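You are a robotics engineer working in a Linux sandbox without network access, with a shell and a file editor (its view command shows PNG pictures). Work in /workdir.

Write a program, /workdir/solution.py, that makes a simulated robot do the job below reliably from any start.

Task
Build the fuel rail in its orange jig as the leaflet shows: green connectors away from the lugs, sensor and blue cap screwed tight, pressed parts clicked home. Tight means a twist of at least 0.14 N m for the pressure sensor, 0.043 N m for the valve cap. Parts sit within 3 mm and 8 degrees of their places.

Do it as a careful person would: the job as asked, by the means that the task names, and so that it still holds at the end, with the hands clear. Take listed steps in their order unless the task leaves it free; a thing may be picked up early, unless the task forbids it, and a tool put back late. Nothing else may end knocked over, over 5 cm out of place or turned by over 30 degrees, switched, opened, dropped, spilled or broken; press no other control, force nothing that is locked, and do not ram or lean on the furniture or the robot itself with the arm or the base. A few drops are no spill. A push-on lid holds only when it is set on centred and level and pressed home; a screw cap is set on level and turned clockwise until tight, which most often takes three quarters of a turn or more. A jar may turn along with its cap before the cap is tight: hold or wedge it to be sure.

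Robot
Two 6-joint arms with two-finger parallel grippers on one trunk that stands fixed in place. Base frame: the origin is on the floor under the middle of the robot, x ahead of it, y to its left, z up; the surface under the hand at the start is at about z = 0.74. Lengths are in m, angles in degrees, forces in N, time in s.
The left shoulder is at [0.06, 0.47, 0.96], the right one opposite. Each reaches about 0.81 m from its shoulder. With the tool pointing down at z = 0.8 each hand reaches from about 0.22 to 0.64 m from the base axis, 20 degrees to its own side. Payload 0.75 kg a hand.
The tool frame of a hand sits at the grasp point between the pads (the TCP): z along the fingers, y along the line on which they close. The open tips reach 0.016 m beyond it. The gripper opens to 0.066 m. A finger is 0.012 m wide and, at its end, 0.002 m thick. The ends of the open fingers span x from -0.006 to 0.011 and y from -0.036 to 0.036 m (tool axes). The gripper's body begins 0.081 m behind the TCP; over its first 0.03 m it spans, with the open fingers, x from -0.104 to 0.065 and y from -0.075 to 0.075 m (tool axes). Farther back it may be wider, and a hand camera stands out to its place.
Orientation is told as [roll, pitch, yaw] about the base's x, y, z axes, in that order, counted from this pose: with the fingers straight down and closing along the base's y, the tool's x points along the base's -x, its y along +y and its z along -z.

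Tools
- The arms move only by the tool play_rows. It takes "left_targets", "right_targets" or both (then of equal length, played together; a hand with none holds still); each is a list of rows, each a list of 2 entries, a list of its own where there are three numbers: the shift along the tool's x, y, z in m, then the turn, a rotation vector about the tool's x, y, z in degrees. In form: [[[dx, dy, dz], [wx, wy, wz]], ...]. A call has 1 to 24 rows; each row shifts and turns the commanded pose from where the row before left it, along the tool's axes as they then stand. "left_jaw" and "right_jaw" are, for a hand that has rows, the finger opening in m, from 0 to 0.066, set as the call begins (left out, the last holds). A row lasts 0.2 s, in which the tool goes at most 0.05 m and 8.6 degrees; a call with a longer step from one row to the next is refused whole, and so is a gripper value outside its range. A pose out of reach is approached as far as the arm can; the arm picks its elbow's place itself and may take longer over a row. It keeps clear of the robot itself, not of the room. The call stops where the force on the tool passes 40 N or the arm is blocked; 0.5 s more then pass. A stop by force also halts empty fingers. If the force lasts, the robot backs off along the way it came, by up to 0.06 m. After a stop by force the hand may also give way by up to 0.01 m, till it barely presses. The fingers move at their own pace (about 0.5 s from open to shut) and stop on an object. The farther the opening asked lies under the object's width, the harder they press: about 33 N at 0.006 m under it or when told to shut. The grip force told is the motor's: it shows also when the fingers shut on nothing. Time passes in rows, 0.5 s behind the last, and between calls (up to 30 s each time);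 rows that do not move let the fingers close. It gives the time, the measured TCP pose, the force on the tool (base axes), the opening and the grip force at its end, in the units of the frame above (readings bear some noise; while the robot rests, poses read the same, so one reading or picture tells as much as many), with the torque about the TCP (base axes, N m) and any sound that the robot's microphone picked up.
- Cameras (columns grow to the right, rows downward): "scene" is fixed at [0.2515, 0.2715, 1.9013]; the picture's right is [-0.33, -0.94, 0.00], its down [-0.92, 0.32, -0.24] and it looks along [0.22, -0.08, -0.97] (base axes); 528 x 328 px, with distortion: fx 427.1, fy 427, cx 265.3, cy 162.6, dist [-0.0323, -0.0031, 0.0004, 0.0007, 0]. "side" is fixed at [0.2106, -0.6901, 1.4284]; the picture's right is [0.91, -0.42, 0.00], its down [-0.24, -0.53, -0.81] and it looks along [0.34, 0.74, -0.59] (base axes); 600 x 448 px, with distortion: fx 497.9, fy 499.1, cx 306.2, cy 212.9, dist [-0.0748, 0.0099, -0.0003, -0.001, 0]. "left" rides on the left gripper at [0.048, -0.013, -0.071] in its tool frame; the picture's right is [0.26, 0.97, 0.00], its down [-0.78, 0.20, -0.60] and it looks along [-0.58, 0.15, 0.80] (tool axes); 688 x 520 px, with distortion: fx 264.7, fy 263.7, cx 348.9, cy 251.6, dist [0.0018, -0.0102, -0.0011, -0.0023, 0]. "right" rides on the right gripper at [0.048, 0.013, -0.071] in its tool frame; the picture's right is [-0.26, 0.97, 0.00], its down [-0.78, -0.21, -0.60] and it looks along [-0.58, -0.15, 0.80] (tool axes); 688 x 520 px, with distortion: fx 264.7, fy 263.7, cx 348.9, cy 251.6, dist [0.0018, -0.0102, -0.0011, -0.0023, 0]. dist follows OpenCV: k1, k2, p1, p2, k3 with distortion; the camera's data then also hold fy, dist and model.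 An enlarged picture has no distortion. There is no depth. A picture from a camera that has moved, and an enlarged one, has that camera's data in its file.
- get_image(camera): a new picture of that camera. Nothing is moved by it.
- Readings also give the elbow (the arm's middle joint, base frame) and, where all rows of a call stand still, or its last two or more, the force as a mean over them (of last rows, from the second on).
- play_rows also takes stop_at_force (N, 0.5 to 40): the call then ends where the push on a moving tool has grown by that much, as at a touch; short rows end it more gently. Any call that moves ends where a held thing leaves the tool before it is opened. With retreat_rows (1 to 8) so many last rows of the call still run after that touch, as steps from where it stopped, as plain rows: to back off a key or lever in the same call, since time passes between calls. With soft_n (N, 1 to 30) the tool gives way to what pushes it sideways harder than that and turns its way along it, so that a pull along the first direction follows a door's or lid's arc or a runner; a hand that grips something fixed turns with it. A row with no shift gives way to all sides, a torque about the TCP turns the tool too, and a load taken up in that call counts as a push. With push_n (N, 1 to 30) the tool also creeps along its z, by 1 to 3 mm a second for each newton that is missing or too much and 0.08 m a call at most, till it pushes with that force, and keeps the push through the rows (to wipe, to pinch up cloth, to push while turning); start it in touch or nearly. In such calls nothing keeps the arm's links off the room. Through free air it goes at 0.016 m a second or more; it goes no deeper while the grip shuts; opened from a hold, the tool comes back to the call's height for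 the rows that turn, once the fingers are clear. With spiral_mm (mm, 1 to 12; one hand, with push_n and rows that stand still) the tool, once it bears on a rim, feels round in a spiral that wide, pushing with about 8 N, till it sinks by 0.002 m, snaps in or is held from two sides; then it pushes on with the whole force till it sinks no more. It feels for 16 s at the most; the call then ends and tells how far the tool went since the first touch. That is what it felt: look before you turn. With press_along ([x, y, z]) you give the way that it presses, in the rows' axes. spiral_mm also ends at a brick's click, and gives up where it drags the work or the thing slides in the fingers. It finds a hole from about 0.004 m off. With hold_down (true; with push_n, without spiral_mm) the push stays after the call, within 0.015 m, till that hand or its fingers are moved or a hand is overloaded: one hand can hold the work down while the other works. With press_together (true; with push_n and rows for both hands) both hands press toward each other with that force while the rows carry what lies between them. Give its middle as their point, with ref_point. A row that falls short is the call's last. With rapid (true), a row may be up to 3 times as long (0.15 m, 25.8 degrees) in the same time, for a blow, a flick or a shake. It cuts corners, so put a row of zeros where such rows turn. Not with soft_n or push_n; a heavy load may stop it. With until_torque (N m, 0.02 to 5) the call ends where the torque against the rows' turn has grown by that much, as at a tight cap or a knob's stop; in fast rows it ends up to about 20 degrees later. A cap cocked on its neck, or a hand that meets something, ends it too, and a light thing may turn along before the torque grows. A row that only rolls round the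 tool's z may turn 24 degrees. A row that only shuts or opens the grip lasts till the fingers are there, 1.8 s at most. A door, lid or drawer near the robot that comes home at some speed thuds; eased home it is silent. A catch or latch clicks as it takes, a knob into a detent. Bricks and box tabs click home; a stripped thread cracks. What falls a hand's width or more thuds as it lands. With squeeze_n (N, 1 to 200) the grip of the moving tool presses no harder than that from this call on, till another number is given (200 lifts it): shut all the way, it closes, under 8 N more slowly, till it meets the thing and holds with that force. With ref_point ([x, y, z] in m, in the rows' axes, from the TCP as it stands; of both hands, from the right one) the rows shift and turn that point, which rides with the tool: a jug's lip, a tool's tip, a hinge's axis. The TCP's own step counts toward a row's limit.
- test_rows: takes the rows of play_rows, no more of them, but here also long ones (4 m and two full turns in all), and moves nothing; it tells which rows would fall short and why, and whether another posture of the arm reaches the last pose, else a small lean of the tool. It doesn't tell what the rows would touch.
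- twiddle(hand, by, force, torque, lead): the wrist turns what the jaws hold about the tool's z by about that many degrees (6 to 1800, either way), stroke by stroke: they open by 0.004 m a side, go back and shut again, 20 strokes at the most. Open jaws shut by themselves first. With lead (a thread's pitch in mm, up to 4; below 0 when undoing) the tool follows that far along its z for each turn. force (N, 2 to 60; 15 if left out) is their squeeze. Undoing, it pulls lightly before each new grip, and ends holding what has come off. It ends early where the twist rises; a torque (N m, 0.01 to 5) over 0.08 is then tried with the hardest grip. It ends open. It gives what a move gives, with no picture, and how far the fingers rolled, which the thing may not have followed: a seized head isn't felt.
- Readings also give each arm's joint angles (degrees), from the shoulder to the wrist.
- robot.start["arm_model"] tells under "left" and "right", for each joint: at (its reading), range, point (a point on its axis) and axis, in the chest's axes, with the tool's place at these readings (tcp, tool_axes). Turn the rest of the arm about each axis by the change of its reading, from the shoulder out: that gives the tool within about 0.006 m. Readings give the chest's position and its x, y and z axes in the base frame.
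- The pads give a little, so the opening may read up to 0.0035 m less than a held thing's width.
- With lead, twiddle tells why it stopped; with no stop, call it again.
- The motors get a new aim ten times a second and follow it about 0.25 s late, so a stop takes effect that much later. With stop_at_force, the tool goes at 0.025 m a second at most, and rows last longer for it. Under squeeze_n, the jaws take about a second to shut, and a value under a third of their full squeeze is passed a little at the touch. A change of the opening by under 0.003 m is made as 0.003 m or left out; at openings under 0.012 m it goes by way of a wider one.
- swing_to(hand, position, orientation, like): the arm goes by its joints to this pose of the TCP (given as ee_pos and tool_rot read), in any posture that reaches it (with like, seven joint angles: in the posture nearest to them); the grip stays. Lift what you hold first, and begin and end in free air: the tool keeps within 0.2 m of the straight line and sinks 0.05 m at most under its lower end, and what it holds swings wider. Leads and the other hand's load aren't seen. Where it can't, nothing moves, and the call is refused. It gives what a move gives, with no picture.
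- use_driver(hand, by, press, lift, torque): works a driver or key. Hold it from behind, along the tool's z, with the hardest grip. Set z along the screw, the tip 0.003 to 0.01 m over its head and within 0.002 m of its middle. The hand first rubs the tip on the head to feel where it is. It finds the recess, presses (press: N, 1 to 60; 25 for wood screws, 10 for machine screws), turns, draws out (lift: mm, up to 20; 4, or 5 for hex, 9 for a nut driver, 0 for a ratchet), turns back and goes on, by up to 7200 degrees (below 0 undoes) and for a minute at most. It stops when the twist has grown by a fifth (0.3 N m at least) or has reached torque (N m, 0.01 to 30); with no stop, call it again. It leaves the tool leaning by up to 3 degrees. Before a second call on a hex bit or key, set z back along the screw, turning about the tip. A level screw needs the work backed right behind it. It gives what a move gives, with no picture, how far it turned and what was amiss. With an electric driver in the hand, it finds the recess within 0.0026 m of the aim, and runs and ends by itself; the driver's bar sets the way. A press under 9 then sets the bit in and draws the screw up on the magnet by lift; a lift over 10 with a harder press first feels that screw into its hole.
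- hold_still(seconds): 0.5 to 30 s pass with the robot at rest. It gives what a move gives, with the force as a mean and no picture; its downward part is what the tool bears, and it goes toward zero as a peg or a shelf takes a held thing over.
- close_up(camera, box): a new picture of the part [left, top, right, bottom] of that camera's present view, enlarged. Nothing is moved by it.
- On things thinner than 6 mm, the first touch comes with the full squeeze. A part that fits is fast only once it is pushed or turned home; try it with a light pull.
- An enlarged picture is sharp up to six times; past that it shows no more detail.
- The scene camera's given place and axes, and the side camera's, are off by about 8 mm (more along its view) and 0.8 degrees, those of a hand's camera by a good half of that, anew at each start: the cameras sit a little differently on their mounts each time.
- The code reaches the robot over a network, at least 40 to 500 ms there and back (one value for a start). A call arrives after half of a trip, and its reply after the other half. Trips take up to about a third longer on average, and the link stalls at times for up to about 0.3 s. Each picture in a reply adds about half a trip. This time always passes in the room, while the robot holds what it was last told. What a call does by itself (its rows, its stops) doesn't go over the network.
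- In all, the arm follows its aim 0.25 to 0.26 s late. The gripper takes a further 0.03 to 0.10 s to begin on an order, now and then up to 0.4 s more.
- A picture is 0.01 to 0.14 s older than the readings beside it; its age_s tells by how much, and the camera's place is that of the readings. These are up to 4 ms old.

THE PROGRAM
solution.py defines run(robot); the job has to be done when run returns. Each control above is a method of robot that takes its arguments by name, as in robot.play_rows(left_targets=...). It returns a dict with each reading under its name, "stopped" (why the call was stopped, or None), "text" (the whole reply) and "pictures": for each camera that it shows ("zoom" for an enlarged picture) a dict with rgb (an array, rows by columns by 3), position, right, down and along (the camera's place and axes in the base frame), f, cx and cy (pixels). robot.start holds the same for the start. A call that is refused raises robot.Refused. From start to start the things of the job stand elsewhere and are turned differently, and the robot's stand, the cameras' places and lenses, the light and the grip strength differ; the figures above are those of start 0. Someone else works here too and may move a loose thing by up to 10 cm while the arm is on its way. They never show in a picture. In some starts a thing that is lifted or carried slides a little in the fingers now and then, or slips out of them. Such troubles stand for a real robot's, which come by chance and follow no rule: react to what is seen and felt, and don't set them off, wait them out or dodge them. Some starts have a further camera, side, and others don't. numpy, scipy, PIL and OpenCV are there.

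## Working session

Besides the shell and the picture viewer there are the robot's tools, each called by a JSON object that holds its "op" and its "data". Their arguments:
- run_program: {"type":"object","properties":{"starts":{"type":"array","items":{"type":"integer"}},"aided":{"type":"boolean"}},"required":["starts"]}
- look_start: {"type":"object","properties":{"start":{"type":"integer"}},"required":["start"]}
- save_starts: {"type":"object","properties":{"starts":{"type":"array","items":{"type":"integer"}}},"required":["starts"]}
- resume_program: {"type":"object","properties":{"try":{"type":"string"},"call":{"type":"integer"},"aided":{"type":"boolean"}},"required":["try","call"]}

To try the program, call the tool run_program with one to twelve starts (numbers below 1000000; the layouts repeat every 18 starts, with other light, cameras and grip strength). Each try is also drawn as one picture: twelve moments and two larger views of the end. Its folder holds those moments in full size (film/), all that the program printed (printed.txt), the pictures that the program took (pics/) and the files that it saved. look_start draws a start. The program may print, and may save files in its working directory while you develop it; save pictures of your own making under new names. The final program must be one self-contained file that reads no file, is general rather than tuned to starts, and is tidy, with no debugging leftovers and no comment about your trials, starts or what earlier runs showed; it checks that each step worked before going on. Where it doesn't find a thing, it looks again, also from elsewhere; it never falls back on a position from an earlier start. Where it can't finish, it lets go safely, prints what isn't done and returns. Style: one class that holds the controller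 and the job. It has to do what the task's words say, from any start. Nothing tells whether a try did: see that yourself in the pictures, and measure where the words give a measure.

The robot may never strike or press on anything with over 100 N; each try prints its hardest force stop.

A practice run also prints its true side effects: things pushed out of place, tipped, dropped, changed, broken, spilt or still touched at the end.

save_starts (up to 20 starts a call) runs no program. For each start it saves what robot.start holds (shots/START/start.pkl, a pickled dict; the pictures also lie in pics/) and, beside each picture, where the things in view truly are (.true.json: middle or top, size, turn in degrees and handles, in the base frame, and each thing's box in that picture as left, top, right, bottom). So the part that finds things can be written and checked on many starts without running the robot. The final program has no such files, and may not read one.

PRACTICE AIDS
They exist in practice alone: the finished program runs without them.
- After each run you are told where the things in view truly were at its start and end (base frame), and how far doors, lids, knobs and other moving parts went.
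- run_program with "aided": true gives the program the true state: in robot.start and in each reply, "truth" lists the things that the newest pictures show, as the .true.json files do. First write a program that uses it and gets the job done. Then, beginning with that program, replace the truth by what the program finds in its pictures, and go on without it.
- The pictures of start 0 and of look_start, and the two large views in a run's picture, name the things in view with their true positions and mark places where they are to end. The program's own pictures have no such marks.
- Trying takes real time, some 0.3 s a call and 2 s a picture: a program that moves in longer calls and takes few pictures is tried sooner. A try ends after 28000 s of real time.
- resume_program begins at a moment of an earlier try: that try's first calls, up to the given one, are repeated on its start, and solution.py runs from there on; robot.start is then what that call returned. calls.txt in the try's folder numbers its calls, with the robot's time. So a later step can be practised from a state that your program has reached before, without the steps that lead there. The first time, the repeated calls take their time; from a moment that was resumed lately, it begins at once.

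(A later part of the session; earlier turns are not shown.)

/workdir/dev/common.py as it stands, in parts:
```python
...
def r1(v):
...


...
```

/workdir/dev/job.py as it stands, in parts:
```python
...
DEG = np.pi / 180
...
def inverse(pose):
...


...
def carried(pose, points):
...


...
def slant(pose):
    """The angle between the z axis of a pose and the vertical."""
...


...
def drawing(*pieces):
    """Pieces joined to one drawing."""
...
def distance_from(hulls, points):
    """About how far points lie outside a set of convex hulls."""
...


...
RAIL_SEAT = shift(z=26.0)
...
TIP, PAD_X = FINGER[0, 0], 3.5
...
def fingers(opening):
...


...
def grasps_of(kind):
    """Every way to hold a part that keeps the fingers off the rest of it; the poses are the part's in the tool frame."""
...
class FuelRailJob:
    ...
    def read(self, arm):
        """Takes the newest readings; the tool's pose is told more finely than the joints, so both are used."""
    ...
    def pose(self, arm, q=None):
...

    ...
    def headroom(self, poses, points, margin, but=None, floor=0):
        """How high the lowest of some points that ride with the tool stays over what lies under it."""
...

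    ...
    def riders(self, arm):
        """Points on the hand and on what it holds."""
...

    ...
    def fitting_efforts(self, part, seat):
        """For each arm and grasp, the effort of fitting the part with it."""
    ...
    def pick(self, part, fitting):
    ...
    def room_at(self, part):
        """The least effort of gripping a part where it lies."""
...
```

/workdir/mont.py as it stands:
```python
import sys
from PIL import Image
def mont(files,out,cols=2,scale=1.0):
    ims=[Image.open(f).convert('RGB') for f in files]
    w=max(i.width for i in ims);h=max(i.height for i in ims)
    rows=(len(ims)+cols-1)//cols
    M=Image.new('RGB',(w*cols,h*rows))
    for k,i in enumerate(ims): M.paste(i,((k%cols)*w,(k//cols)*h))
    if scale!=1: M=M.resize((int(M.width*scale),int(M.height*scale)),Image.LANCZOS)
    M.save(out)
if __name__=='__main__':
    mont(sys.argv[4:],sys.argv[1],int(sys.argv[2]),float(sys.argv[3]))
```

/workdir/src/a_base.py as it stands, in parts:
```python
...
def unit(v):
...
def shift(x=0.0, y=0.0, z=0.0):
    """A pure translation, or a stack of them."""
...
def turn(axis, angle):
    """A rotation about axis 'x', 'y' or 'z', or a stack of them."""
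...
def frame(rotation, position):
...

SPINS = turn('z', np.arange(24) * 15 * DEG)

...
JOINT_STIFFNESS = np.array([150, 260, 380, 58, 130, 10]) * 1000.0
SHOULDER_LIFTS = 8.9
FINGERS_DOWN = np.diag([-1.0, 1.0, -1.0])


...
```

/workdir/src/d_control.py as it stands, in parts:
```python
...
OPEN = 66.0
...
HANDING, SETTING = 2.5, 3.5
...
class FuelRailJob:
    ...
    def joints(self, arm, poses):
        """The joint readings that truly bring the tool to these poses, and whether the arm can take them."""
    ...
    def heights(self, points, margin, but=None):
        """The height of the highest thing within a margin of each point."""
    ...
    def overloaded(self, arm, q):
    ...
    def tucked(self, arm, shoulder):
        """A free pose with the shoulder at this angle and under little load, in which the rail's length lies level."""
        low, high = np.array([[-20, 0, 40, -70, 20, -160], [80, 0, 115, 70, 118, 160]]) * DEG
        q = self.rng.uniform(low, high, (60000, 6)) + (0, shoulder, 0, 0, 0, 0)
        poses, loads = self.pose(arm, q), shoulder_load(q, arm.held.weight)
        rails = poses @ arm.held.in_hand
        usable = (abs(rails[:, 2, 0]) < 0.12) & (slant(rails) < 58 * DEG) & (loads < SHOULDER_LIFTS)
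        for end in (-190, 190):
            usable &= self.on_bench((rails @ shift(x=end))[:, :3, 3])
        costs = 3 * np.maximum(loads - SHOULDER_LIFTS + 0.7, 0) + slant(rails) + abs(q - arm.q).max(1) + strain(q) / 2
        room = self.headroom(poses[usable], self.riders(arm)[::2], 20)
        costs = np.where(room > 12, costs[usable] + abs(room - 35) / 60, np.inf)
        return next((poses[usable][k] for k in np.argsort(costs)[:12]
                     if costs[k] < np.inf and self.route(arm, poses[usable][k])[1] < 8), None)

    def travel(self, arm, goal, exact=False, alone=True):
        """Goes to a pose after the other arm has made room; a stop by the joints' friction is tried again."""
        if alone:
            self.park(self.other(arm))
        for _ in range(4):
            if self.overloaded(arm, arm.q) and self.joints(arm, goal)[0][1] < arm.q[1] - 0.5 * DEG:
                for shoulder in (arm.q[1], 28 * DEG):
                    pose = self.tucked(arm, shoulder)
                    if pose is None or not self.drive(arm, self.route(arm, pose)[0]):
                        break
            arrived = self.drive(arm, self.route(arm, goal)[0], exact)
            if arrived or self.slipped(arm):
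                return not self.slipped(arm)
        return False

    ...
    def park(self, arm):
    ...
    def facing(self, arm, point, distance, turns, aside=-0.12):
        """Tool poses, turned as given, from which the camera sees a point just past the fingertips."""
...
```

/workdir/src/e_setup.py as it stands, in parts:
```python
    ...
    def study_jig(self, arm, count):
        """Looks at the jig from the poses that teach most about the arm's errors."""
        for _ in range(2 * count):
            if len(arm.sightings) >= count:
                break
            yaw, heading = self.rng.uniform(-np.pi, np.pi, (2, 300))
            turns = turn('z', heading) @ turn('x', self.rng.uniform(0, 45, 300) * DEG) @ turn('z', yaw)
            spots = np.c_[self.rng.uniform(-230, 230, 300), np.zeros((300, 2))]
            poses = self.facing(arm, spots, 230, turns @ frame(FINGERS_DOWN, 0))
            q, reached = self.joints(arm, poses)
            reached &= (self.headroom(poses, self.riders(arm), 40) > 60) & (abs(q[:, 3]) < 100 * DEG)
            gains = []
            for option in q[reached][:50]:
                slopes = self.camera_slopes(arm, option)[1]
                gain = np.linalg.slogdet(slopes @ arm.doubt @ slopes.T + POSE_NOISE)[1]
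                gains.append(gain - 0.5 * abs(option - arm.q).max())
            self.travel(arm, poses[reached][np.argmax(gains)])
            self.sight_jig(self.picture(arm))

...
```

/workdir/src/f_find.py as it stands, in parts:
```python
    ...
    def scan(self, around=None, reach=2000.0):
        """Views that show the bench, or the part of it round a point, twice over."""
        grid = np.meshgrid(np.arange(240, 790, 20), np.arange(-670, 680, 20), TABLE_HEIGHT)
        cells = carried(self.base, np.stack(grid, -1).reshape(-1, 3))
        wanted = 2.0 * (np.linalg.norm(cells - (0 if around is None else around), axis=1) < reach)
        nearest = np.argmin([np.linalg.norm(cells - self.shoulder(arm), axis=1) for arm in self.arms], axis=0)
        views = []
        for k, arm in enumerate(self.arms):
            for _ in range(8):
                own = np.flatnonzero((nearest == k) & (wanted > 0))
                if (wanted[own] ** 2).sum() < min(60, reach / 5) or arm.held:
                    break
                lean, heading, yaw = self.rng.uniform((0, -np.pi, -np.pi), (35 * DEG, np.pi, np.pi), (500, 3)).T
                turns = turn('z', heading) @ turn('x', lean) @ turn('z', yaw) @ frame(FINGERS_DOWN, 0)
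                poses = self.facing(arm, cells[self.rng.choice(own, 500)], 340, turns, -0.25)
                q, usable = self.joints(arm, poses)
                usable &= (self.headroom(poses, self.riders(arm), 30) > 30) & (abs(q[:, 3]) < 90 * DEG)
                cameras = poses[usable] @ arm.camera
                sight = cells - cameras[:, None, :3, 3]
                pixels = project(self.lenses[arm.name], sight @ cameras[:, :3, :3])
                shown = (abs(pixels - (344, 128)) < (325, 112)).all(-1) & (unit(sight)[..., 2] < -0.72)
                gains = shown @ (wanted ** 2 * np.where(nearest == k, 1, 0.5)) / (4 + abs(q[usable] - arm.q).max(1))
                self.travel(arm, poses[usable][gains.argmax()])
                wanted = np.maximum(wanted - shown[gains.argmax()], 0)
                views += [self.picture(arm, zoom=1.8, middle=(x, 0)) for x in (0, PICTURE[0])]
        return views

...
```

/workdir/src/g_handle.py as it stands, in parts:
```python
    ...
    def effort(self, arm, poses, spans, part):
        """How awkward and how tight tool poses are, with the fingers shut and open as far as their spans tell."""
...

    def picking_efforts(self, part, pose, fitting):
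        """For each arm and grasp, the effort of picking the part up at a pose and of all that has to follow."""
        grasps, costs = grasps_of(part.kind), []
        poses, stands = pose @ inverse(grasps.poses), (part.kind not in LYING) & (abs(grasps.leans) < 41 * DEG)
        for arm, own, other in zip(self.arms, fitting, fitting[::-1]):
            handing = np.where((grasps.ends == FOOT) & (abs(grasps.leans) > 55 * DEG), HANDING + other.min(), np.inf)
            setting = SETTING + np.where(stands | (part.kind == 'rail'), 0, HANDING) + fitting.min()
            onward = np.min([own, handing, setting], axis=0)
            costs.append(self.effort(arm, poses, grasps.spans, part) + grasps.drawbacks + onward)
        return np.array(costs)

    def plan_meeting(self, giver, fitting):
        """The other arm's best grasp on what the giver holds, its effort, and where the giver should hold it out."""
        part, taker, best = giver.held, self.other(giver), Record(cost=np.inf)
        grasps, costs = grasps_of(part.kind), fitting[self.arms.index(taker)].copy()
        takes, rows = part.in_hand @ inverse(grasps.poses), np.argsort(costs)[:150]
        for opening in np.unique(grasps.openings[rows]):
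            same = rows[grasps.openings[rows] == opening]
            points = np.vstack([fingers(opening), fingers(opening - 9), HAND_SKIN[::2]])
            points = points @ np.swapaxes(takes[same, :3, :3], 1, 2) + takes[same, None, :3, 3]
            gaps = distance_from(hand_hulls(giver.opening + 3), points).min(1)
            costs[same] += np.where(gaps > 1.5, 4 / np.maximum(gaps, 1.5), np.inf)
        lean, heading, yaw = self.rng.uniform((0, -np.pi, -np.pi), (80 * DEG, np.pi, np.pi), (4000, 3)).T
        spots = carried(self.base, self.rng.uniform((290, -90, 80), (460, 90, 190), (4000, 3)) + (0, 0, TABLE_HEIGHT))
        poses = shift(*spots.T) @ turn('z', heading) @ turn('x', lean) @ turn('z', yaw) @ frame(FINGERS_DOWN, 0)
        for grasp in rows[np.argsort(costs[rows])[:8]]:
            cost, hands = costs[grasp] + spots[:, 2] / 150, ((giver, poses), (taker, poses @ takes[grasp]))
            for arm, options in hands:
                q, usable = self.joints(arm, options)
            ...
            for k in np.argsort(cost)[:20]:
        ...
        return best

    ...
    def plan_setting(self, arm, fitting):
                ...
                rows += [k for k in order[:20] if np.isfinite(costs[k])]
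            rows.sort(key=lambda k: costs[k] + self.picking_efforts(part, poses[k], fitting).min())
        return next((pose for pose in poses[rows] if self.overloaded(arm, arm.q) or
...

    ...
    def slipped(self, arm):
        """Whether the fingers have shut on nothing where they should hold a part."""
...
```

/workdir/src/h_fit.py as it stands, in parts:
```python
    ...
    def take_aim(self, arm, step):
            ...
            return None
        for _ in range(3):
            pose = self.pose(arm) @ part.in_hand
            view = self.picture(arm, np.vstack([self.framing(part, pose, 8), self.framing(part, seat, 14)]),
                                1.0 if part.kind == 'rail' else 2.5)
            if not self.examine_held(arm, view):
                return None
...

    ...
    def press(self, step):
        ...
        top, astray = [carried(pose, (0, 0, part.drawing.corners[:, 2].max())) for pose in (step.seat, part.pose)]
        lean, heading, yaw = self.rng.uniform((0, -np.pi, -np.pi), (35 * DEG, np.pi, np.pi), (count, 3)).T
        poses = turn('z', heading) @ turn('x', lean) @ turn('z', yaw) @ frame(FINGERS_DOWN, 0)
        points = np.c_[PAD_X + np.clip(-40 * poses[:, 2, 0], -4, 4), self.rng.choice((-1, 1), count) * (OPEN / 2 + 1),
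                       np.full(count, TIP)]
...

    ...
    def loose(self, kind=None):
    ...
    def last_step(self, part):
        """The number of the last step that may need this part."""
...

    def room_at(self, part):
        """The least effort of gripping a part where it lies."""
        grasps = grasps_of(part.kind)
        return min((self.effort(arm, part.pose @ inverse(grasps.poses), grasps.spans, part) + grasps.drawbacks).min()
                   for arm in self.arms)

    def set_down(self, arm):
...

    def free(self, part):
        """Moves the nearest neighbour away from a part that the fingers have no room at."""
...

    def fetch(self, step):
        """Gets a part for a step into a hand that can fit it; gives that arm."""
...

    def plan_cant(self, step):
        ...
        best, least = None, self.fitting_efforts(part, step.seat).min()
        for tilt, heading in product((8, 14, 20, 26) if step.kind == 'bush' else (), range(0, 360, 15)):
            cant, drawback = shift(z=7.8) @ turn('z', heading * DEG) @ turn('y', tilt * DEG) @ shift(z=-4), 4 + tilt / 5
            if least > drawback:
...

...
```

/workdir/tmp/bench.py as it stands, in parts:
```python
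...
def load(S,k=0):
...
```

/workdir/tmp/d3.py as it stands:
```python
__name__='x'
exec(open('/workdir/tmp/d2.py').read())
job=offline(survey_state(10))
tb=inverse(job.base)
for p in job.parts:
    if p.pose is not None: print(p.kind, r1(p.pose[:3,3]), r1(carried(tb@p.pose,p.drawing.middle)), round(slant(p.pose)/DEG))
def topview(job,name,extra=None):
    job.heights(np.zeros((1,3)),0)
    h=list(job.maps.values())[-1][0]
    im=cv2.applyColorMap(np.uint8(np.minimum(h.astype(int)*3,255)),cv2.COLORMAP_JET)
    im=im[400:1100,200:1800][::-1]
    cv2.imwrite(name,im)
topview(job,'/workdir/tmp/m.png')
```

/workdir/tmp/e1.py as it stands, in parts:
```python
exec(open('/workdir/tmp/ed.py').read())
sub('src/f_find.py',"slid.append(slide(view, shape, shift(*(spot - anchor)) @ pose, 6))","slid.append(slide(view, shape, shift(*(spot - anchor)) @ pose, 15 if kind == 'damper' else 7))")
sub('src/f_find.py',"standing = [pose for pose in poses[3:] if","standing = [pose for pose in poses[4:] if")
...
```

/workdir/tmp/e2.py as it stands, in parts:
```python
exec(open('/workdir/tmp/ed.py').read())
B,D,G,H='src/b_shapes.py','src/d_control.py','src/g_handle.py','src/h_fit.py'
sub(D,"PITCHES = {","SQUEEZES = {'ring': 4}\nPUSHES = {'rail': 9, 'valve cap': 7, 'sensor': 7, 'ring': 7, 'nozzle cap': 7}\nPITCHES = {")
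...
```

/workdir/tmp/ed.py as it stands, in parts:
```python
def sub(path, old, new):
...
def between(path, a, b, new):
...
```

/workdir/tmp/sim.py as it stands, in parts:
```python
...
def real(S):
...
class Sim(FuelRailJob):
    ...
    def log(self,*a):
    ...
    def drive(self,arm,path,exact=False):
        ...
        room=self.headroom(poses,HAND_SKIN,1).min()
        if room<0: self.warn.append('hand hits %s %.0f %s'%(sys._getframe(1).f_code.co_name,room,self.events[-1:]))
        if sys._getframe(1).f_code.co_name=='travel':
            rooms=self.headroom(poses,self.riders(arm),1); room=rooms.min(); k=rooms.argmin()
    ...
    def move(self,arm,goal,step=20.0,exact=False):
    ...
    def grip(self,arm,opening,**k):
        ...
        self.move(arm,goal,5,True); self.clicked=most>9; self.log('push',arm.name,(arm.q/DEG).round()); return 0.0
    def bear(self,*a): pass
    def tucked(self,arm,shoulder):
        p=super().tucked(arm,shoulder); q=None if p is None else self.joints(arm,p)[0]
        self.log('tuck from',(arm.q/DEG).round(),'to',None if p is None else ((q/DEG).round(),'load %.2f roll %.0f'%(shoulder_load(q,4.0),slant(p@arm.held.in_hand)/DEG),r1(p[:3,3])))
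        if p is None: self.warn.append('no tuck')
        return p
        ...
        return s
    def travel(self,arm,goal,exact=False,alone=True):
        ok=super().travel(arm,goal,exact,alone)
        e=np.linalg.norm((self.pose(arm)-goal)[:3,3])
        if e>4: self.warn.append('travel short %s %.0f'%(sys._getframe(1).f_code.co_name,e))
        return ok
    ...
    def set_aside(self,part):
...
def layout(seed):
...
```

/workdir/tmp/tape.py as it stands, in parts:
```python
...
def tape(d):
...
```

```bash
cd /workdir; cat > tmp/d8.py <<'E'
import sys; sys.argv=['x']
exec(open('/workdir/tmp/sim.py').read())
exec(open('/workdir/tmp/d3.py').read().split("def topview")[1].join(["def topview",""]).split("topview(job,'/w")[0])
job=layout(9)
tb=inverse(job.base)
for p in job.parts:
    if p.pose is not None: print(p.kind, r1(p.pose[:3,3]), r1(carried(tb@p.pose,p.drawing.middle)), round(slant(p.pose)/DEG), round(job.room_at(p),1))
topview(job,'/workdir/tmp/m.png')
job=layout(3); part=job.parts[0]
job.set_aside([p for p in job.parts if p.kind=='injector' and abs(p.pose[0,3]+72)<2][0])
arm=job.pick(part,job.fitting_efforts(part,RAIL_SEAT))
for k in range(4):
    r=job.tucked(arm,arm.q[1]); print(job.events[-1])
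oldroute=job.route
def route(arm,goal):
    p,l=oldroute(arm,goal); print(r1(goal[:3,3]),l); return p,l
job.route=route
job.tucked(arm,arm.q[1])
print(job.headroom(job.pose(arm),job.riders(arm),20),job.headroom(job.pose(arm),job.riders(arm),10))
E
python3 tmp/d8.py
```

```text
rail [ 28.  109.7  -0.3] [639.9  57.3 768.8] 0 6.3
injector [-265.5  207.2    8.7] [704.1 323.6 748.6] 90 1.0
injector [-413.2  226.5    9. ] [739.5 461.7 748.7] 90 1.7
injector [-320.  -209.5    8.4] [322.4 459.2 748.8] 90 0.3
injector [-56.3 -57.3  15.9] [502.9 146.9 756.4] 89 0.8
sensor [130.4  -5.8  23.3] [530.1 -37.3 760.1] 98 3.4
ring [-496.4  176.1   -0.2] [711.4 582.  745.1] 0 1.7
ring [-449.4  253.6   -0.2] [787.3 532.2 745. ] 0 2.7
ring [-432.8 -130.6    0.1] [402.7 529.1 745.3] 0 0.0
ring [ -59.9 -164.8   -0.4] [355.6 157.6 744.8] 0 0.0
nozzle cap [-239.7  -91.4    0. ] [435.2 334.8 749.2] 0 0.0
nozzle cap [-312.1 -179.1    0.2] [350.  410.1 749.4] 0 0.1
nozzle cap [-199.7 -199.5    0.1] [325.7 298.5 749.3] 0 0.0
nozzle cap [-236.8 -175.9    0.1] [350.6 334.8 749.3] 0 0.0
inlet cap [224.8  17.3  -0. ] [ 527.6 -133.3  749.2] 0 0.8
valve cap [388.6 209.2   0.2] [ 713.7 -303.7  748.4] 0 1.9
bush [410.3 124.6   9.8] [ 621.8 -313.4  749.4] 92 0.6
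bush [286.6 208.7   9.4] [ 710.5 -210.8  749.2] 91 inf
damper [262.7 102.6  14.6] [ 609.4 -158.3  754. ] 92 1.1
tuck from [ 33.  54.  56.   8.  41. -11.] to None
tuck from [ 33.  54.  56.   8.  41. -11.] to None
tuck from [ 33.  54.  56.   8.  41. -11.] to (array([ 42.,  54.,  79.,   9., 116., 159.]), 'load 7.92 roll 42', array([  89. , -184.4,   63.9]))
tuck from [ 33.  54.  56.   8.  41. -11.] to None
[ 73.4 -43.   90.8] 53.7259170129995
[143.1 -38.1 115.6] 213.04836903515692
[160.2 -99.2  66.1] 244.65157000984058
[ 69.3 -51.6  92. ] 71.42954270210333
[380.5   7.5 117. ] 230.51544729575645
[217.8  17.3  80.3] 224.14767074852492
[ 146.4 -134.9   71.7] 278.2833024065777
[299.   47.2 110.8] 220.9912513889571
[369.5  47.4  83.4] 223.2705132524348
[104.2   2.6 109.3] 193.1585090064214
[300.7  16.4  77.7] 233.44645911810952
[ 93.4 -32.1 135.1] 109.14312759216278
11.962902626470822 11.962902626470822
```

View /workdir/tmp/m.png

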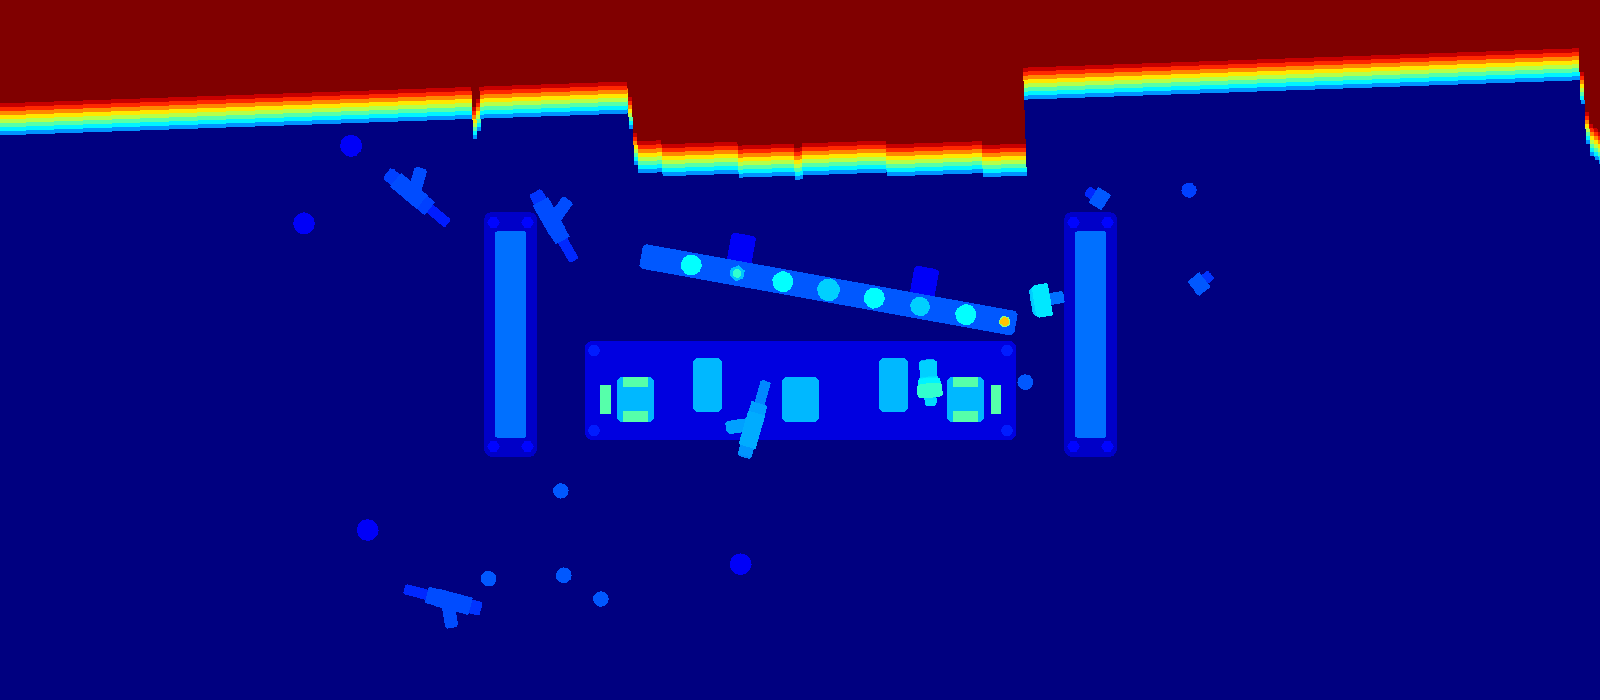

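```bash
cd /workdir; cat > tmp/e3.py <<'E'
exec(open('/workdir/tmp/ed.py').read())
D='src/d_control.py'
between(D,"    def travel(self","            arrived = self.drive(arm, self.route(arm, goal)[0], exact)",'''    def relieve(self, arm):
        """Swings the rail away from the back of the bench, tucks it under the forearm, and so raises the shoulder."""
        self.drive(arm, self.route(arm, self.pose(arm, np.r_[max(arm.q[0], 56 * DEG), arm.q[1:]]))[0])
        for shoulder in (arm.q[1], 28 * DEG):
            pose = None if self.slipped(arm) else self.tucked(arm, shoulder)
            if pose is None or not self.drive(arm, self.route(arm, pose)[0]):
                return

    def travel(self, arm, goal, exact=False, alone=True):
        """Goes to a pose after the other arm has made room; a stop by the joints' friction is tried again."""
        if alone:
            self.park(self.other(arm))
        for _ in range(4):
            if self.overloaded(arm, arm.q) and self.joints(arm, goal)[0][1] < arm.q[1] - 0.5 * DEG:
                self.relieve(arm)
''')
sub(D,"np.argsort(costs)[:12]\n","np.argsort(costs)[:30]\n")
sub('src/a_base.py','''SPINS = turn(''','''def hand_turns(rng, count, lean):
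    """Random orientations of a hand that points down, leaning by so many degrees at most."""
    tilt, heading, yaw = rng.uniform((0, -np.pi, -np.pi), (lean * DEG, np.pi, np.pi), (count, 3)).T
    return turn('z', heading) @ turn('x', tilt) @ turn('z', yaw) @ frame(FINGERS_DOWN, 0)


FINGERS_DOWN = np.diag([-1.0, 1.0, -1.0])
SPINS = turn(''')
sub('src/a_base.py','''SHOULDER_LIFTS = 8.9
FINGERS_DOWN = np.diag([-1.0, 1.0, -1.0])
''','''SHOULDER_LIFTS = 8.9
''')
sub('src/e_setup.py','''            yaw, heading = self.rng.uniform(-np.pi, np.pi, (2, 300))
            turns = turn('z', heading) @ turn('x', self.rng.uniform(0, 45, 300) * DEG) @ turn('z', yaw)
''','')
sub('src/e_setup.py',"turns @ frame(FINGERS_DOWN, 0))","hand_turns(self.rng, 300, 45))")
sub('src/f_find.py','''                lean, heading, yaw = self.rng.uniform((0, -np.pi, -np.pi), (35 * DEG, np.pi, np.pi), (500, 3)).T
                turns = turn('z', heading) @ turn('x', lean) @ turn('z', yaw) @ frame(FINGERS_DOWN, 0)
                poses = self.facing(arm, cells[self.rng.choice(own, 500)], 340, turns, -0.25)
''','''                poses = self.facing(arm, cells[self.rng.choice(own, 500)], 340, hand_turns(self.rng, 500, 35), -0.25)
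''')
G='src/g_handle.py'
sub(G,'''        lean, heading, yaw = self.rng.uniform((0, -np.pi, -np.pi), (80 * DEG, np.pi, np.pi), (4000, 3)).T
''','')
sub(G,"poses = shift(*spots.T) @ turn('z', heading) @ turn('x', lean) @ turn('z', yaw) @ frame(FINGERS_DOWN, 0)","poses = shift(*spots.T) @ hand_turns(self.rng, 4000, 80)")
sub(G,"def picking_efforts(self, part, pose, fitting):","def picking_efforts(self, part, pose, fitting, detour=SETTING):")
sub(G,"setting = SETTING + np.where","setting = detour + np.where")
sub(G,"self.picking_efforts(part, poses[k], fitting).min())","self.picking_efforts(part, poses[k], fitting, 3 * SETTING).min())")
H='src/h_fit.py'
sub(H,'''        lean, heading, yaw = self.rng.uniform((0, -np.pi, -np.pi), (35 * DEG, np.pi, np.pi), (count, 3)).T
        poses = turn('z', heading) @ turn('x', lean) @ turn('z', yaw) @ frame(FINGERS_DOWN, 0)
''','''        poses = hand_turns(self.rng, count, 35)
''')
sub(H,"range(0, 360, 15)):\n            cant","range(0, 181, 15)):\n            cant")
sub(H,'''    def room_at(self, part):
        """The least effort of gripping a part where it lies."""
        grasps = grasps_of(part.kind)
        return min((self.effort(arm, part.pose @ inverse(grasps.poses), grasps.spans, part) + grasps.drawbacks).min()
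                   for arm in self.arms)
''','''    def room_at(self, part, offset=(0, 0, 0)):
        """The least effort of gripping a part where it lies, or beside that place."""
        grasps = grasps_of(part.kind)
        poses = shift(*offset) @ part.pose @ inverse(grasps.poses)
        return min((self.effort(arm, poses, grasps.spans, part) + grasps.drawbacks).min() for arm in self.arms)
''')
between(H,"    def free(self","    def fetch(self",'''    def shove(self, part):
        """Pushes a part that no hand can grip a little way along the table, with the fingers shut."""
        points, middle = carried(part.pose, part.drawing.skin), carried(part.pose, part.drawing.middle)
        ground, best = points[:, 2].min(), Record(cost=np.inf)
        for way in SPINS[::2, :3, 0]:
            if any((self.heights(points + gone * way, 0, part) > points[:, 2] + 1).mean() > 0.03 for gone in (8, 22)):
                continue
            starts, behind = hand_turns(self.rng, 1500, 52), ((middle - points) @ way).max() + 7
            starts[:, :3, 3] = (middle - behind * way) * (1, 1, 0) - starts[:, :3, :3] @ (PAD_X, 0, TIP)
            starts[:, 2, 3] += ground + self.rng.uniform(0.3, 0.7, 1500) * np.ptp(points[:, 2])
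            starts = starts[self.headroom(starts, fingers(0), 2) > 0.8]
            for arm in self.arms:
                costs = np.max([self.effort(arm, shift(*gone * way) @ starts, (0, 0), part)
                                for gone in np.linspace(0, behind + 12, 4)], axis=0)
                if (costs < best.cost).any():
                    inwards = way @ unit(self.shoulder(arm) - middle)
                    costs += min(self.room_at(part, 22 * way), 12) - 3 * inwards + self.rng.uniform(0, 1.5)
                if (costs < best.cost).any():
                    best = Record(cost=costs.min(), arm=arm, start=starts[costs.argmin()], way=way, behind=behind)
        if best.cost < np.inf:
            best.arm.jaw = 0.0
            if self.travel(best.arm, shift(z=30) @ best.start) and self.move(best.arm, best.start, 6, True):
                self.move(best.arm, shift(*(best.behind + 12) * best.way) @ best.start, 3)
                self.move(best.arm, shift(z=40) @ self.pose(best.arm), 12)
                part.pose = shift(*22 * best.way) @ part.pose
            self.grip(best.arm, OPEN)
            self.look_for(part)

    def free(self, part):
        """Makes room for the fingers at a part: its nearest neighbour is moved away, or else the part itself."""
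        points = carried(part.pose, part.drawing.skin)
        gaps = [(distance_from([carried(other.pose, hull) for hull in other.drawing.hulls], points).min(), other)
                for other in self.loose() if other is not part and other.pose is not None and other.kind != 'rail']
        for gap, other in sorted(gaps, key=lambda pair: pair[0]):
            if gap < 30 and self.room_at(other) < np.inf:
                return self.set_aside(other)
        return self.shove(part)

''')
sub(H,'''        for _ in range(3):
            arm = part.pose is not None and self.pick(part, self.fitting_efforts(part, self.steps[self.last_step(part)].seat))
''','''        for _ in range(3):
            if part.pose is not None and self.room_at(part) == np.inf:
                self.shove(part)
            arm = part.pose is not None and self.pick(part, self.fitting_efforts(part, self.steps[self.last_step(part)].seat))
''')
S='tmp/sim.py'
sub(S,"    def bear(self,*a): pass\n","""    def bear(self,*a): pass
    def look_for(self,part): self.log('look_for',part.kind,r1(part.pose[:3,3]),(self.arms[1].q/DEG).round())
    def shove(self,part):
        self.log('SHOVE',part.kind,r1(part.pose[:3,3])); self.warn.append('shove '+part.kind); super().shove(part)
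""")
sub(S,"            if room<0:\n                pts","            if room<0 and not (arm.held and arm.held.kind=='bush' and k>=len(poses)-2):\n                pts")
sub(S,"if e>4: self.warn","if e>4 and sys._getframe(1).f_code.co_name!='hand_over': self.warn")
E
python3 tmp/e3.py; python3 build.py; (python3 tmp/sim.py 0 3 4 5 6 7 > tmp/s1.txt &  python3 tmp/sim.py 9 11 12 14 15 16 > tmp/s9.txt; wait); cat tmp/s1.txt tmp/s9.txt
```

```text
0 OK 54s grips 31 rail 1 asides 1 ["hand hits travel -17 ['put True [  34.2 -239.1    8.6]']", "travel hits -17 ['put True [  34.2 -239.1    8.6]'] row 30/31 at [  50.1 -368.2  183.3] rider [-104.  -26. -135.]", "hand hits travel -30 ['put True [  97.8 -249.2   -0.2]']"] 
3 OK 78s grips 36 rail 1 asides 1 [] 
4 OK 66s grips 34 rail 1 asides 0 ["hand hits move -73 ['close sensor right [149.6  39.2  23.8] w 11.1 end 1 lean -100']", "hand hits travel -36 ['put True [-275.8 -129.6   14.2]']", "travel hits -24 ['put True [-275.8 -129.6   14.2]'] row 0/28 at [-267.1 -301.3  175.9] rider [-104.   26. -135.]"] 
5 FAIL at ring [139.5   0. ] 55s grips 27 rail 1 asides 0 ["hand hits move -12 ['close bush left [  47.1 -140.3   96.1] w 17.8 end 0 lean 20']", "hand hits move -12 ['close injector left [  23.5 -101.3   78.8] w 15.6 end 0 lean 0']", "hand hits move -2 ['close injector left [-274.1  220.8    7.2] w 15.6 end 0 lean -70']", 'shove ring'] 
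6 OK 76s grips 36 rail 1 asides 1 ["hand hits move -14 ['close injector right [ -80.4 -105.1  160.3] w 15.6 end 0 lean 10']"] 
7 OK 77s grips 35 rail 1 asides 0 ["hand hits move -14 ['close bush right [227.5  59.    9.6] w 9.8 end 1 lean -90']", 'travel short take_aim 4'] 
9 FAIL at bush [93. 26.] 45s grips 12 rail 1 asides 2 ['shove bush', 'shove bush', 'shove bush', 'shove bush'] 
11 OK 61s grips 33 rail 1 asides 0 [] 
12 OK 70s grips 36 rail 1 asides 1 ['no tuck', 'travel short take_aim 153', 'short push 147'] 
14 OK 63s grips 38 rail 1 asides 1 ['shove injector', 'limit relieve [ 35.  53.  44. -44. 127. 106.]', "hand hits move -12 ['close injector right [-151.5 -144.1   65.3] w 15.6 end 0 lean 0']"] 
15 OK 58s grips 32 rail 1 asides 1 [] 
16 FAIL at injector [139.5   0. ] 53s grips 23 rail 1 asides 3 ['shove injector', 'shove injector', 'shove injector', 'shove injector'] 
```

```bash
cd /workdir; (python3 tmp/sim.py -v 5 > tmp/s1.txt &  python3 tmp/sim.py -v 16 > tmp/s9.txt; wait); grep -n -B1 -A3 "SHOVE\|ASIDE" tmp/s1.txt | head -40; tail -5 tmp/s1.txt|cut -c1-200;  grep -n -B1 -A3 "SHOVE\|ASIDE" tmp/s9.txt | head -50; cat > tmp/tv.py <<'E'
def topview(job,name):
    job.heights(np.zeros((1,3)),0)
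    h=list(job.maps.values())[-1][0]
    im=cv2.applyColorMap(np.uint8(np.minimum(h.astype(int)*3,255)),cv2.COLORMAP_JET)
    im=im[400:1100,300:1700][::-1]
    cv2.imwrite(name,im)
E
cat > tmp/d8.py <<'E'
import sys; sys.argv=['x']
exec(open('/workdir/tmp/sim.py').read()); exec(open('/workdir/tmp/tv.py').read())
for S in (5,16):
    job=layout(S); topview(job,'/workdir/tmp/m%d.png'%S); print([r1(job.shoulder(a)) for a in job.arms])
    for p in job.parts:
        if p.pose is not None and job.room_at(p)>3: print(p.kind, r1(p.pose[:3,3]), round(slant(p.pose)/DEG), round(job.room_at(p),1))
E
python3 tmp/d8.py; python3 mont.py tmp/m.png 1 0.8 tmp/m5.png tmp/m16.png
```

```text
68-    STEP ring [139.5   0. ]
69:    SHOVE ring [62.3 68.5  0. ]
70:    SHOVE ring [62.3 68.5  0. ]
71:    SHOVE ring [62.3 68.5  0. ]
72:    SHOVE ring [62.3 68.5  0. ]
73:    SHOVE ring [62.3 68.5  0. ]
74:    SHOVE ring [62.3 68.5  0. ]
75:    SHOVE ring [62.3 68.5  0. ]
76:    SHOVE ring [62.3 68.5  0. ]
77:    SHOVE ring [62.3 68.5  0. ]
78:    SHOVE ring [62.3 68.5  0. ]
79:    SHOVE ring [62.3 68.5  0. ]
80:    SHOVE ring [62.3 68.5  0. ]
81:    SHOVE ring [62.3 68.5  0. ]
82:    SHOVE ring [62.3 68.5  0. ]
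83-Not done: ring, nozzle cap, nozzle cap, nozzle cap, nozzle cap.
84-5 FAIL at ring [139.5   0. ] 64s grips 27 rail 1 asides 0 ["hand hits move -12 ['close bush left [  47.1 -140.3   96.1] w 17.8 end 0 lean 20']", "hand hits move -12 ['close injector left [  23.5 -101.3   78.8] w 15.6 end 0 lean 0']", "hand hits move -2 ['close injector left [-274.1  220.8    7.2] w 15.6 end 0 lean -70']", 'shove ring'] 
    SHOVE ring [62.3 68.5  0. ]
    SHOVE ring [62.3 68.5  0. ]
    SHOVE ring [62.3 68.5  0. ]
Not done: ring, nozzle cap, nozzle cap, nozzle cap, nozzle cap.
5 FAIL at ring [139.5   0. ] 64s grips 27 rail 1 asides 0 ["hand hits move -12 ['close bush left [  47.1 -140.3   96.1] w 17.8 end 0 lean 20']", "hand hits move -12 ['close injector left [  23.5 -101.
1-    STEP rail [0. 0.]
2:    ASIDE injector [13.1 78.1 16.6]
3-    close injector right [13.1 78.1 16.6] w 16.7 end 1 lean -100
4-    put True [-163.8 -180.3    8.6]
5:    ASIDE ring [-96.1  75.1   0.1]
6-    close ring right [-96.1  75.1   0.1] w 21 end 0 lean 10
7-    put True [-236.3 -174.2   -0.2]
8-    close rail right [-11.3 139.6   0.2] w 22 end 0 lean 20
--
55-    STEP injector [139.5   0. ]
56:    ASIDE ring [-399.1  213.9    0.2]
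57-    close ring left [-399.1  213.9    0.2] w 21 end 0 lean 40
58-    put True [ -76.8 -134.1   -0.2]
59:    SHOVE injector [-347.3  234.     9.9]
60:    SHOVE injector [-347.3  234.     9.9]
61:    SHOVE injector [-347.3  234.     9.9]
62:    SHOVE injector [-347.3  234.     9.9]
63:    SHOVE injector [-347.3  234.     9.9]
64:    SHOVE injector [-347.3  234.     9.9]
65:    SHOVE injector [-347.3  234.     9.9]
66:    SHOVE injector [-347.3  234.     9.9]
67:    SHOVE injector [-347.3  234.     9.9]
68:    SHOVE injector [-347.3  234.     9.9]
69:    SHOVE injector [-347.3  234.     9.9]
70:    SHOVE injector [-347.3  234.     9.9]
71:    SHOVE injector [-347.3  234.     9.9]
72-Not done: injector, ring, ring, ring, ring, nozzle cap, nozzle cap, nozzle cap, nozzle cap.
73-16 FAIL at injector [139.5   0. ] 61s grips 23 rail 1 asides 3 ['shove injector', 'shove injector', 'shove injector', 'shove injector'] 
[array([-371.8, -444.5,  220. ]), array([ 567.6, -451.7,  218.9])]
rail [-44.6 141.8  -0.3] 0 4.8
injector [-274.1  220.8    7.2] 86 3.8
ring [62.3 68.5  0. ] 0 inf
[array([-675.1, -405.5,  221.4]), array([ 267.9, -392.8,  220.6])]
injector [-347.3  234.     9.9] 92 inf
```

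View /workdir/tmp/m.png

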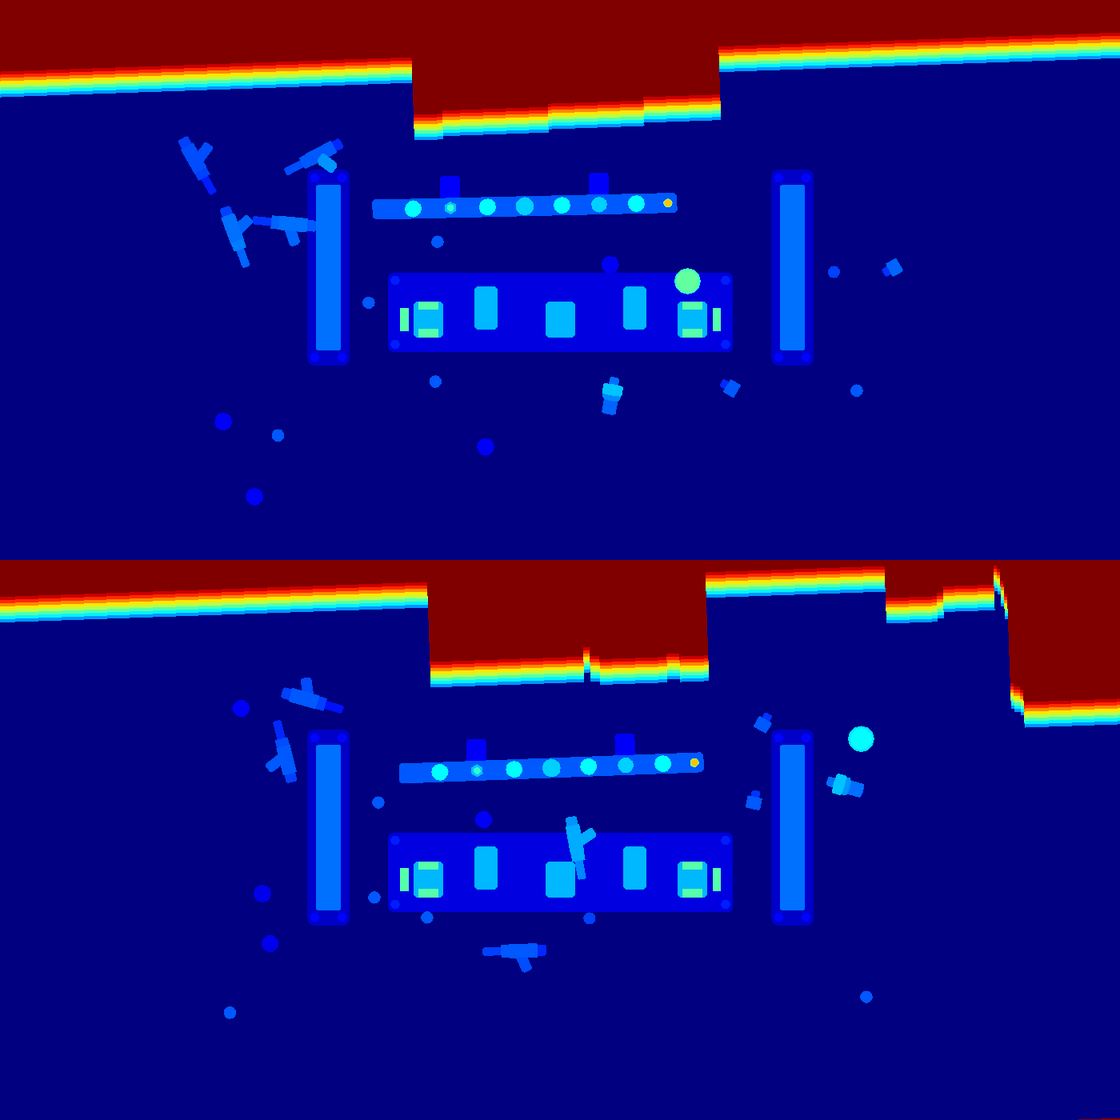

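```bash
cd /workdir; cat > tmp/d8.py <<'E'
import sys; sys.argv=['x']
exec(open('/workdir/tmp/sim.py').read()); exec(open('/workdir/tmp/tv.py').read())
st=pickle.load(open(os.path.dirname(real(0))+'/tape.pkl','rb'))[2]
print(st['arm_model']['left'])
for S in range(18):
    job=layout(S); tb=inverse(job.base); out=[]
    rail=job.parts[0]; rail.pose=None
    for p in job.parts:
        if p.pose is not None:
            m=carried(p.pose,p.drawing.middle); d=min(np.linalg.norm((job.shoulder(a)-m)[:2]) for a in job.arms); r=job.room_at(p)
            if r>3 or d>690: out.append('%s %s d%.0f e%.1f'%(p.kind,np.round(m[:2]),d,r))
    print(S,out)
E
python3 tmp/d8.py; grep -n "LEAST_BEND\|JOINT_LIMITS" src/*.py | cut -c1-120
```

```text
{'at': [26.21, 1.12, 0.0, 90.64, 0.06, 88.88, 26.1], 'range': [[-175.0, 175.0], [-104.0, 70.0], [0.0, 0.0], [2.0, 178.0], [-175.0, 175.0], [-105.0, 126.0], [-175.0, 175.0]], 'point': [[0.06, 0.47, -0.048], [0.06, 0.47, 0.0], [0.06, 0.47, 0.0], [0.1187, 0.4411, 0.2988], [0.298, 0.3528, 0.2927], [0.3877, 0.3087, 0.2896], [0.3866, 0.3091, 0.1849]], 'axis': [[0.0, 0.0, -1.0], [0.4416, 0.8972, 0.0], [0.0, 0.0, 0.0], [0.4416, 0.8972, 0.0], [-0.8968, 0.4414, 0.0306], [0.4416, 0.8972, -0.0011], [0.0105, -0.004, 0.9999]], 'slides': [False, False, False, False, False, False, False], 'tcp': [0.3857, 0.3095, 0.0899], 'tool_axes': [[-1.0, 0.0011, 0.0097], [0.0011, 1.0, 0.004], [-0.0097, 0.004, -0.9999]]}
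0 []
1 ['injector [-239.  164.] d693 e4.3']
2 []
3 ['injector [-424.  264.] d696 e2.2']
4 ['injector [-285.  221.] d713 e4.3', 'ring [-311.  226.] d707 einf']
5 ['injector [-304.  195.] d643 e3.8', 'ring [62. 68.] d672 einf']
6 ['ring [  47. -132.] d378 einf', 'nozzle cap [-343.  245.] d699 e1.6', 'nozzle cap [-220.  195.] d715 e5.0']
7 ['nozzle cap [-362.  286.] d702 e2.3']
8 ['ring [-233.  256.] d684 e3.2', 'ring [-337.  316.] d723 e4.2', 'bush [126.  -7.] d554 e4.0']
9 ['sensor [129.  16.] d643 e3.4', 'ring [-449.  254.] d698 e2.7', 'bush [296. 203.] d708 einf']
10 ['injector [-472.  216.] d695 e2.2', 'nozzle cap [-248.  118.] d708 e4.9']
11 []
12 []
13 ['ring [-343.    8.] d491 einf']
14 ['injector [-141.   29.] d632 einf', 'injector [-427.  221.] d707 e3.0']
15 ['injector [-49.  61.] d529 e6.5', 'ring [-408.  238.] d641 einf']
16 ['injector [-307.  232.] d736 einf']
17 ['ring [-265.  230.] d720 einf', 'ring [-200.  175.] d709 einf']
src/a_base.py:102:LEAST_BEND = 26 * DEG
src/a_base.py:103:JOINT_LIMITS = np.array([[-150, -60, 33, -150, 12, -168], [150, 67, 150, 150, 122, 168]]) * DEG
src/a_base.py:154:    bend = np.arccos(np.clip(cosine, -1, np.cos(LEAST_BEND)))
src/a_base.py:160:    return np.stack(q, -1), cosine <= np.cos(LEAST_BEND)
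src/d_control.py:109:        return q, reached & ((q > JOINT_LIMITS[0]) & (q < JOINT_LIMITS[1])).all(-1)
src/d_control.py:321:                    held[2] = max(held[2], JOINT_LIMITS[0, 2] + 5 * DEG)
```

```bash
cd /workdir; cat > tmp/d8.py <<'E'
import pickle,glob,numpy as np
rows=[]
for d in sorted(glob.glob('/workdir/runs/03[678]_start*')):
    f=open(d+'/tape.pkl','rb'); S=int(d.split('start')[1])
    while True:
        try: name,k,r=pickle.load(f)
        except Exception: break
        if name in('play_rows','swing_to'):
            for h in('left','right'):
                if h+'_targets' in k or k.get('hand')==h:
                    rows.append((S,r[h+'_joint angles'][3],np.linalg.norm(r[h+'_wrist_force']),bool(r['stopped'])))
                    if r['stopped']: print(S,h,np.round(r[h+'_joint angles']),r['stopped'][:100])
rows=np.array(rows)
for lo in range(20,80,4):
    m=(rows[:,1]>=lo)&(rows[:,1]<lo+4)
    if m.any(): print(lo,m.sum(),np.percentile(rows[m,2],[50,90,100]).round(),rows[m,3].sum())
E
python3 tmp/d8.py
```

```text
2 left [  52.   54.    0.   38.   -6.   79. -154.] stopped in row 3 (left hand): the held thing left the tool; the commanded pose is now the measured o
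3 right [65. 51.  0. 53.  2. 77. 34.] stopped in row 7 (right hand): the held thing left the tool; the commanded pose is now the measured 
32 6 [13. 25. 26.] 0.0
36 220 [18. 29. 37.] 1.0
40 145 [16. 27. 37.] 0.0
44 346 [15. 29. 35.] 0.0
48 260 [13. 27. 37.] 0.0
52 237 [10. 21. 29.] 1.0
56 211 [11. 21. 33.] 0.0
60 279 [10. 22. 30.] 0.0
64 140 [ 9. 17. 28.] 0.0
68 257 [ 9. 22. 27.] 0.0
72 190 [ 9. 20. 24.] 0.0
76 112 [ 8. 16. 24.] 0.0
```

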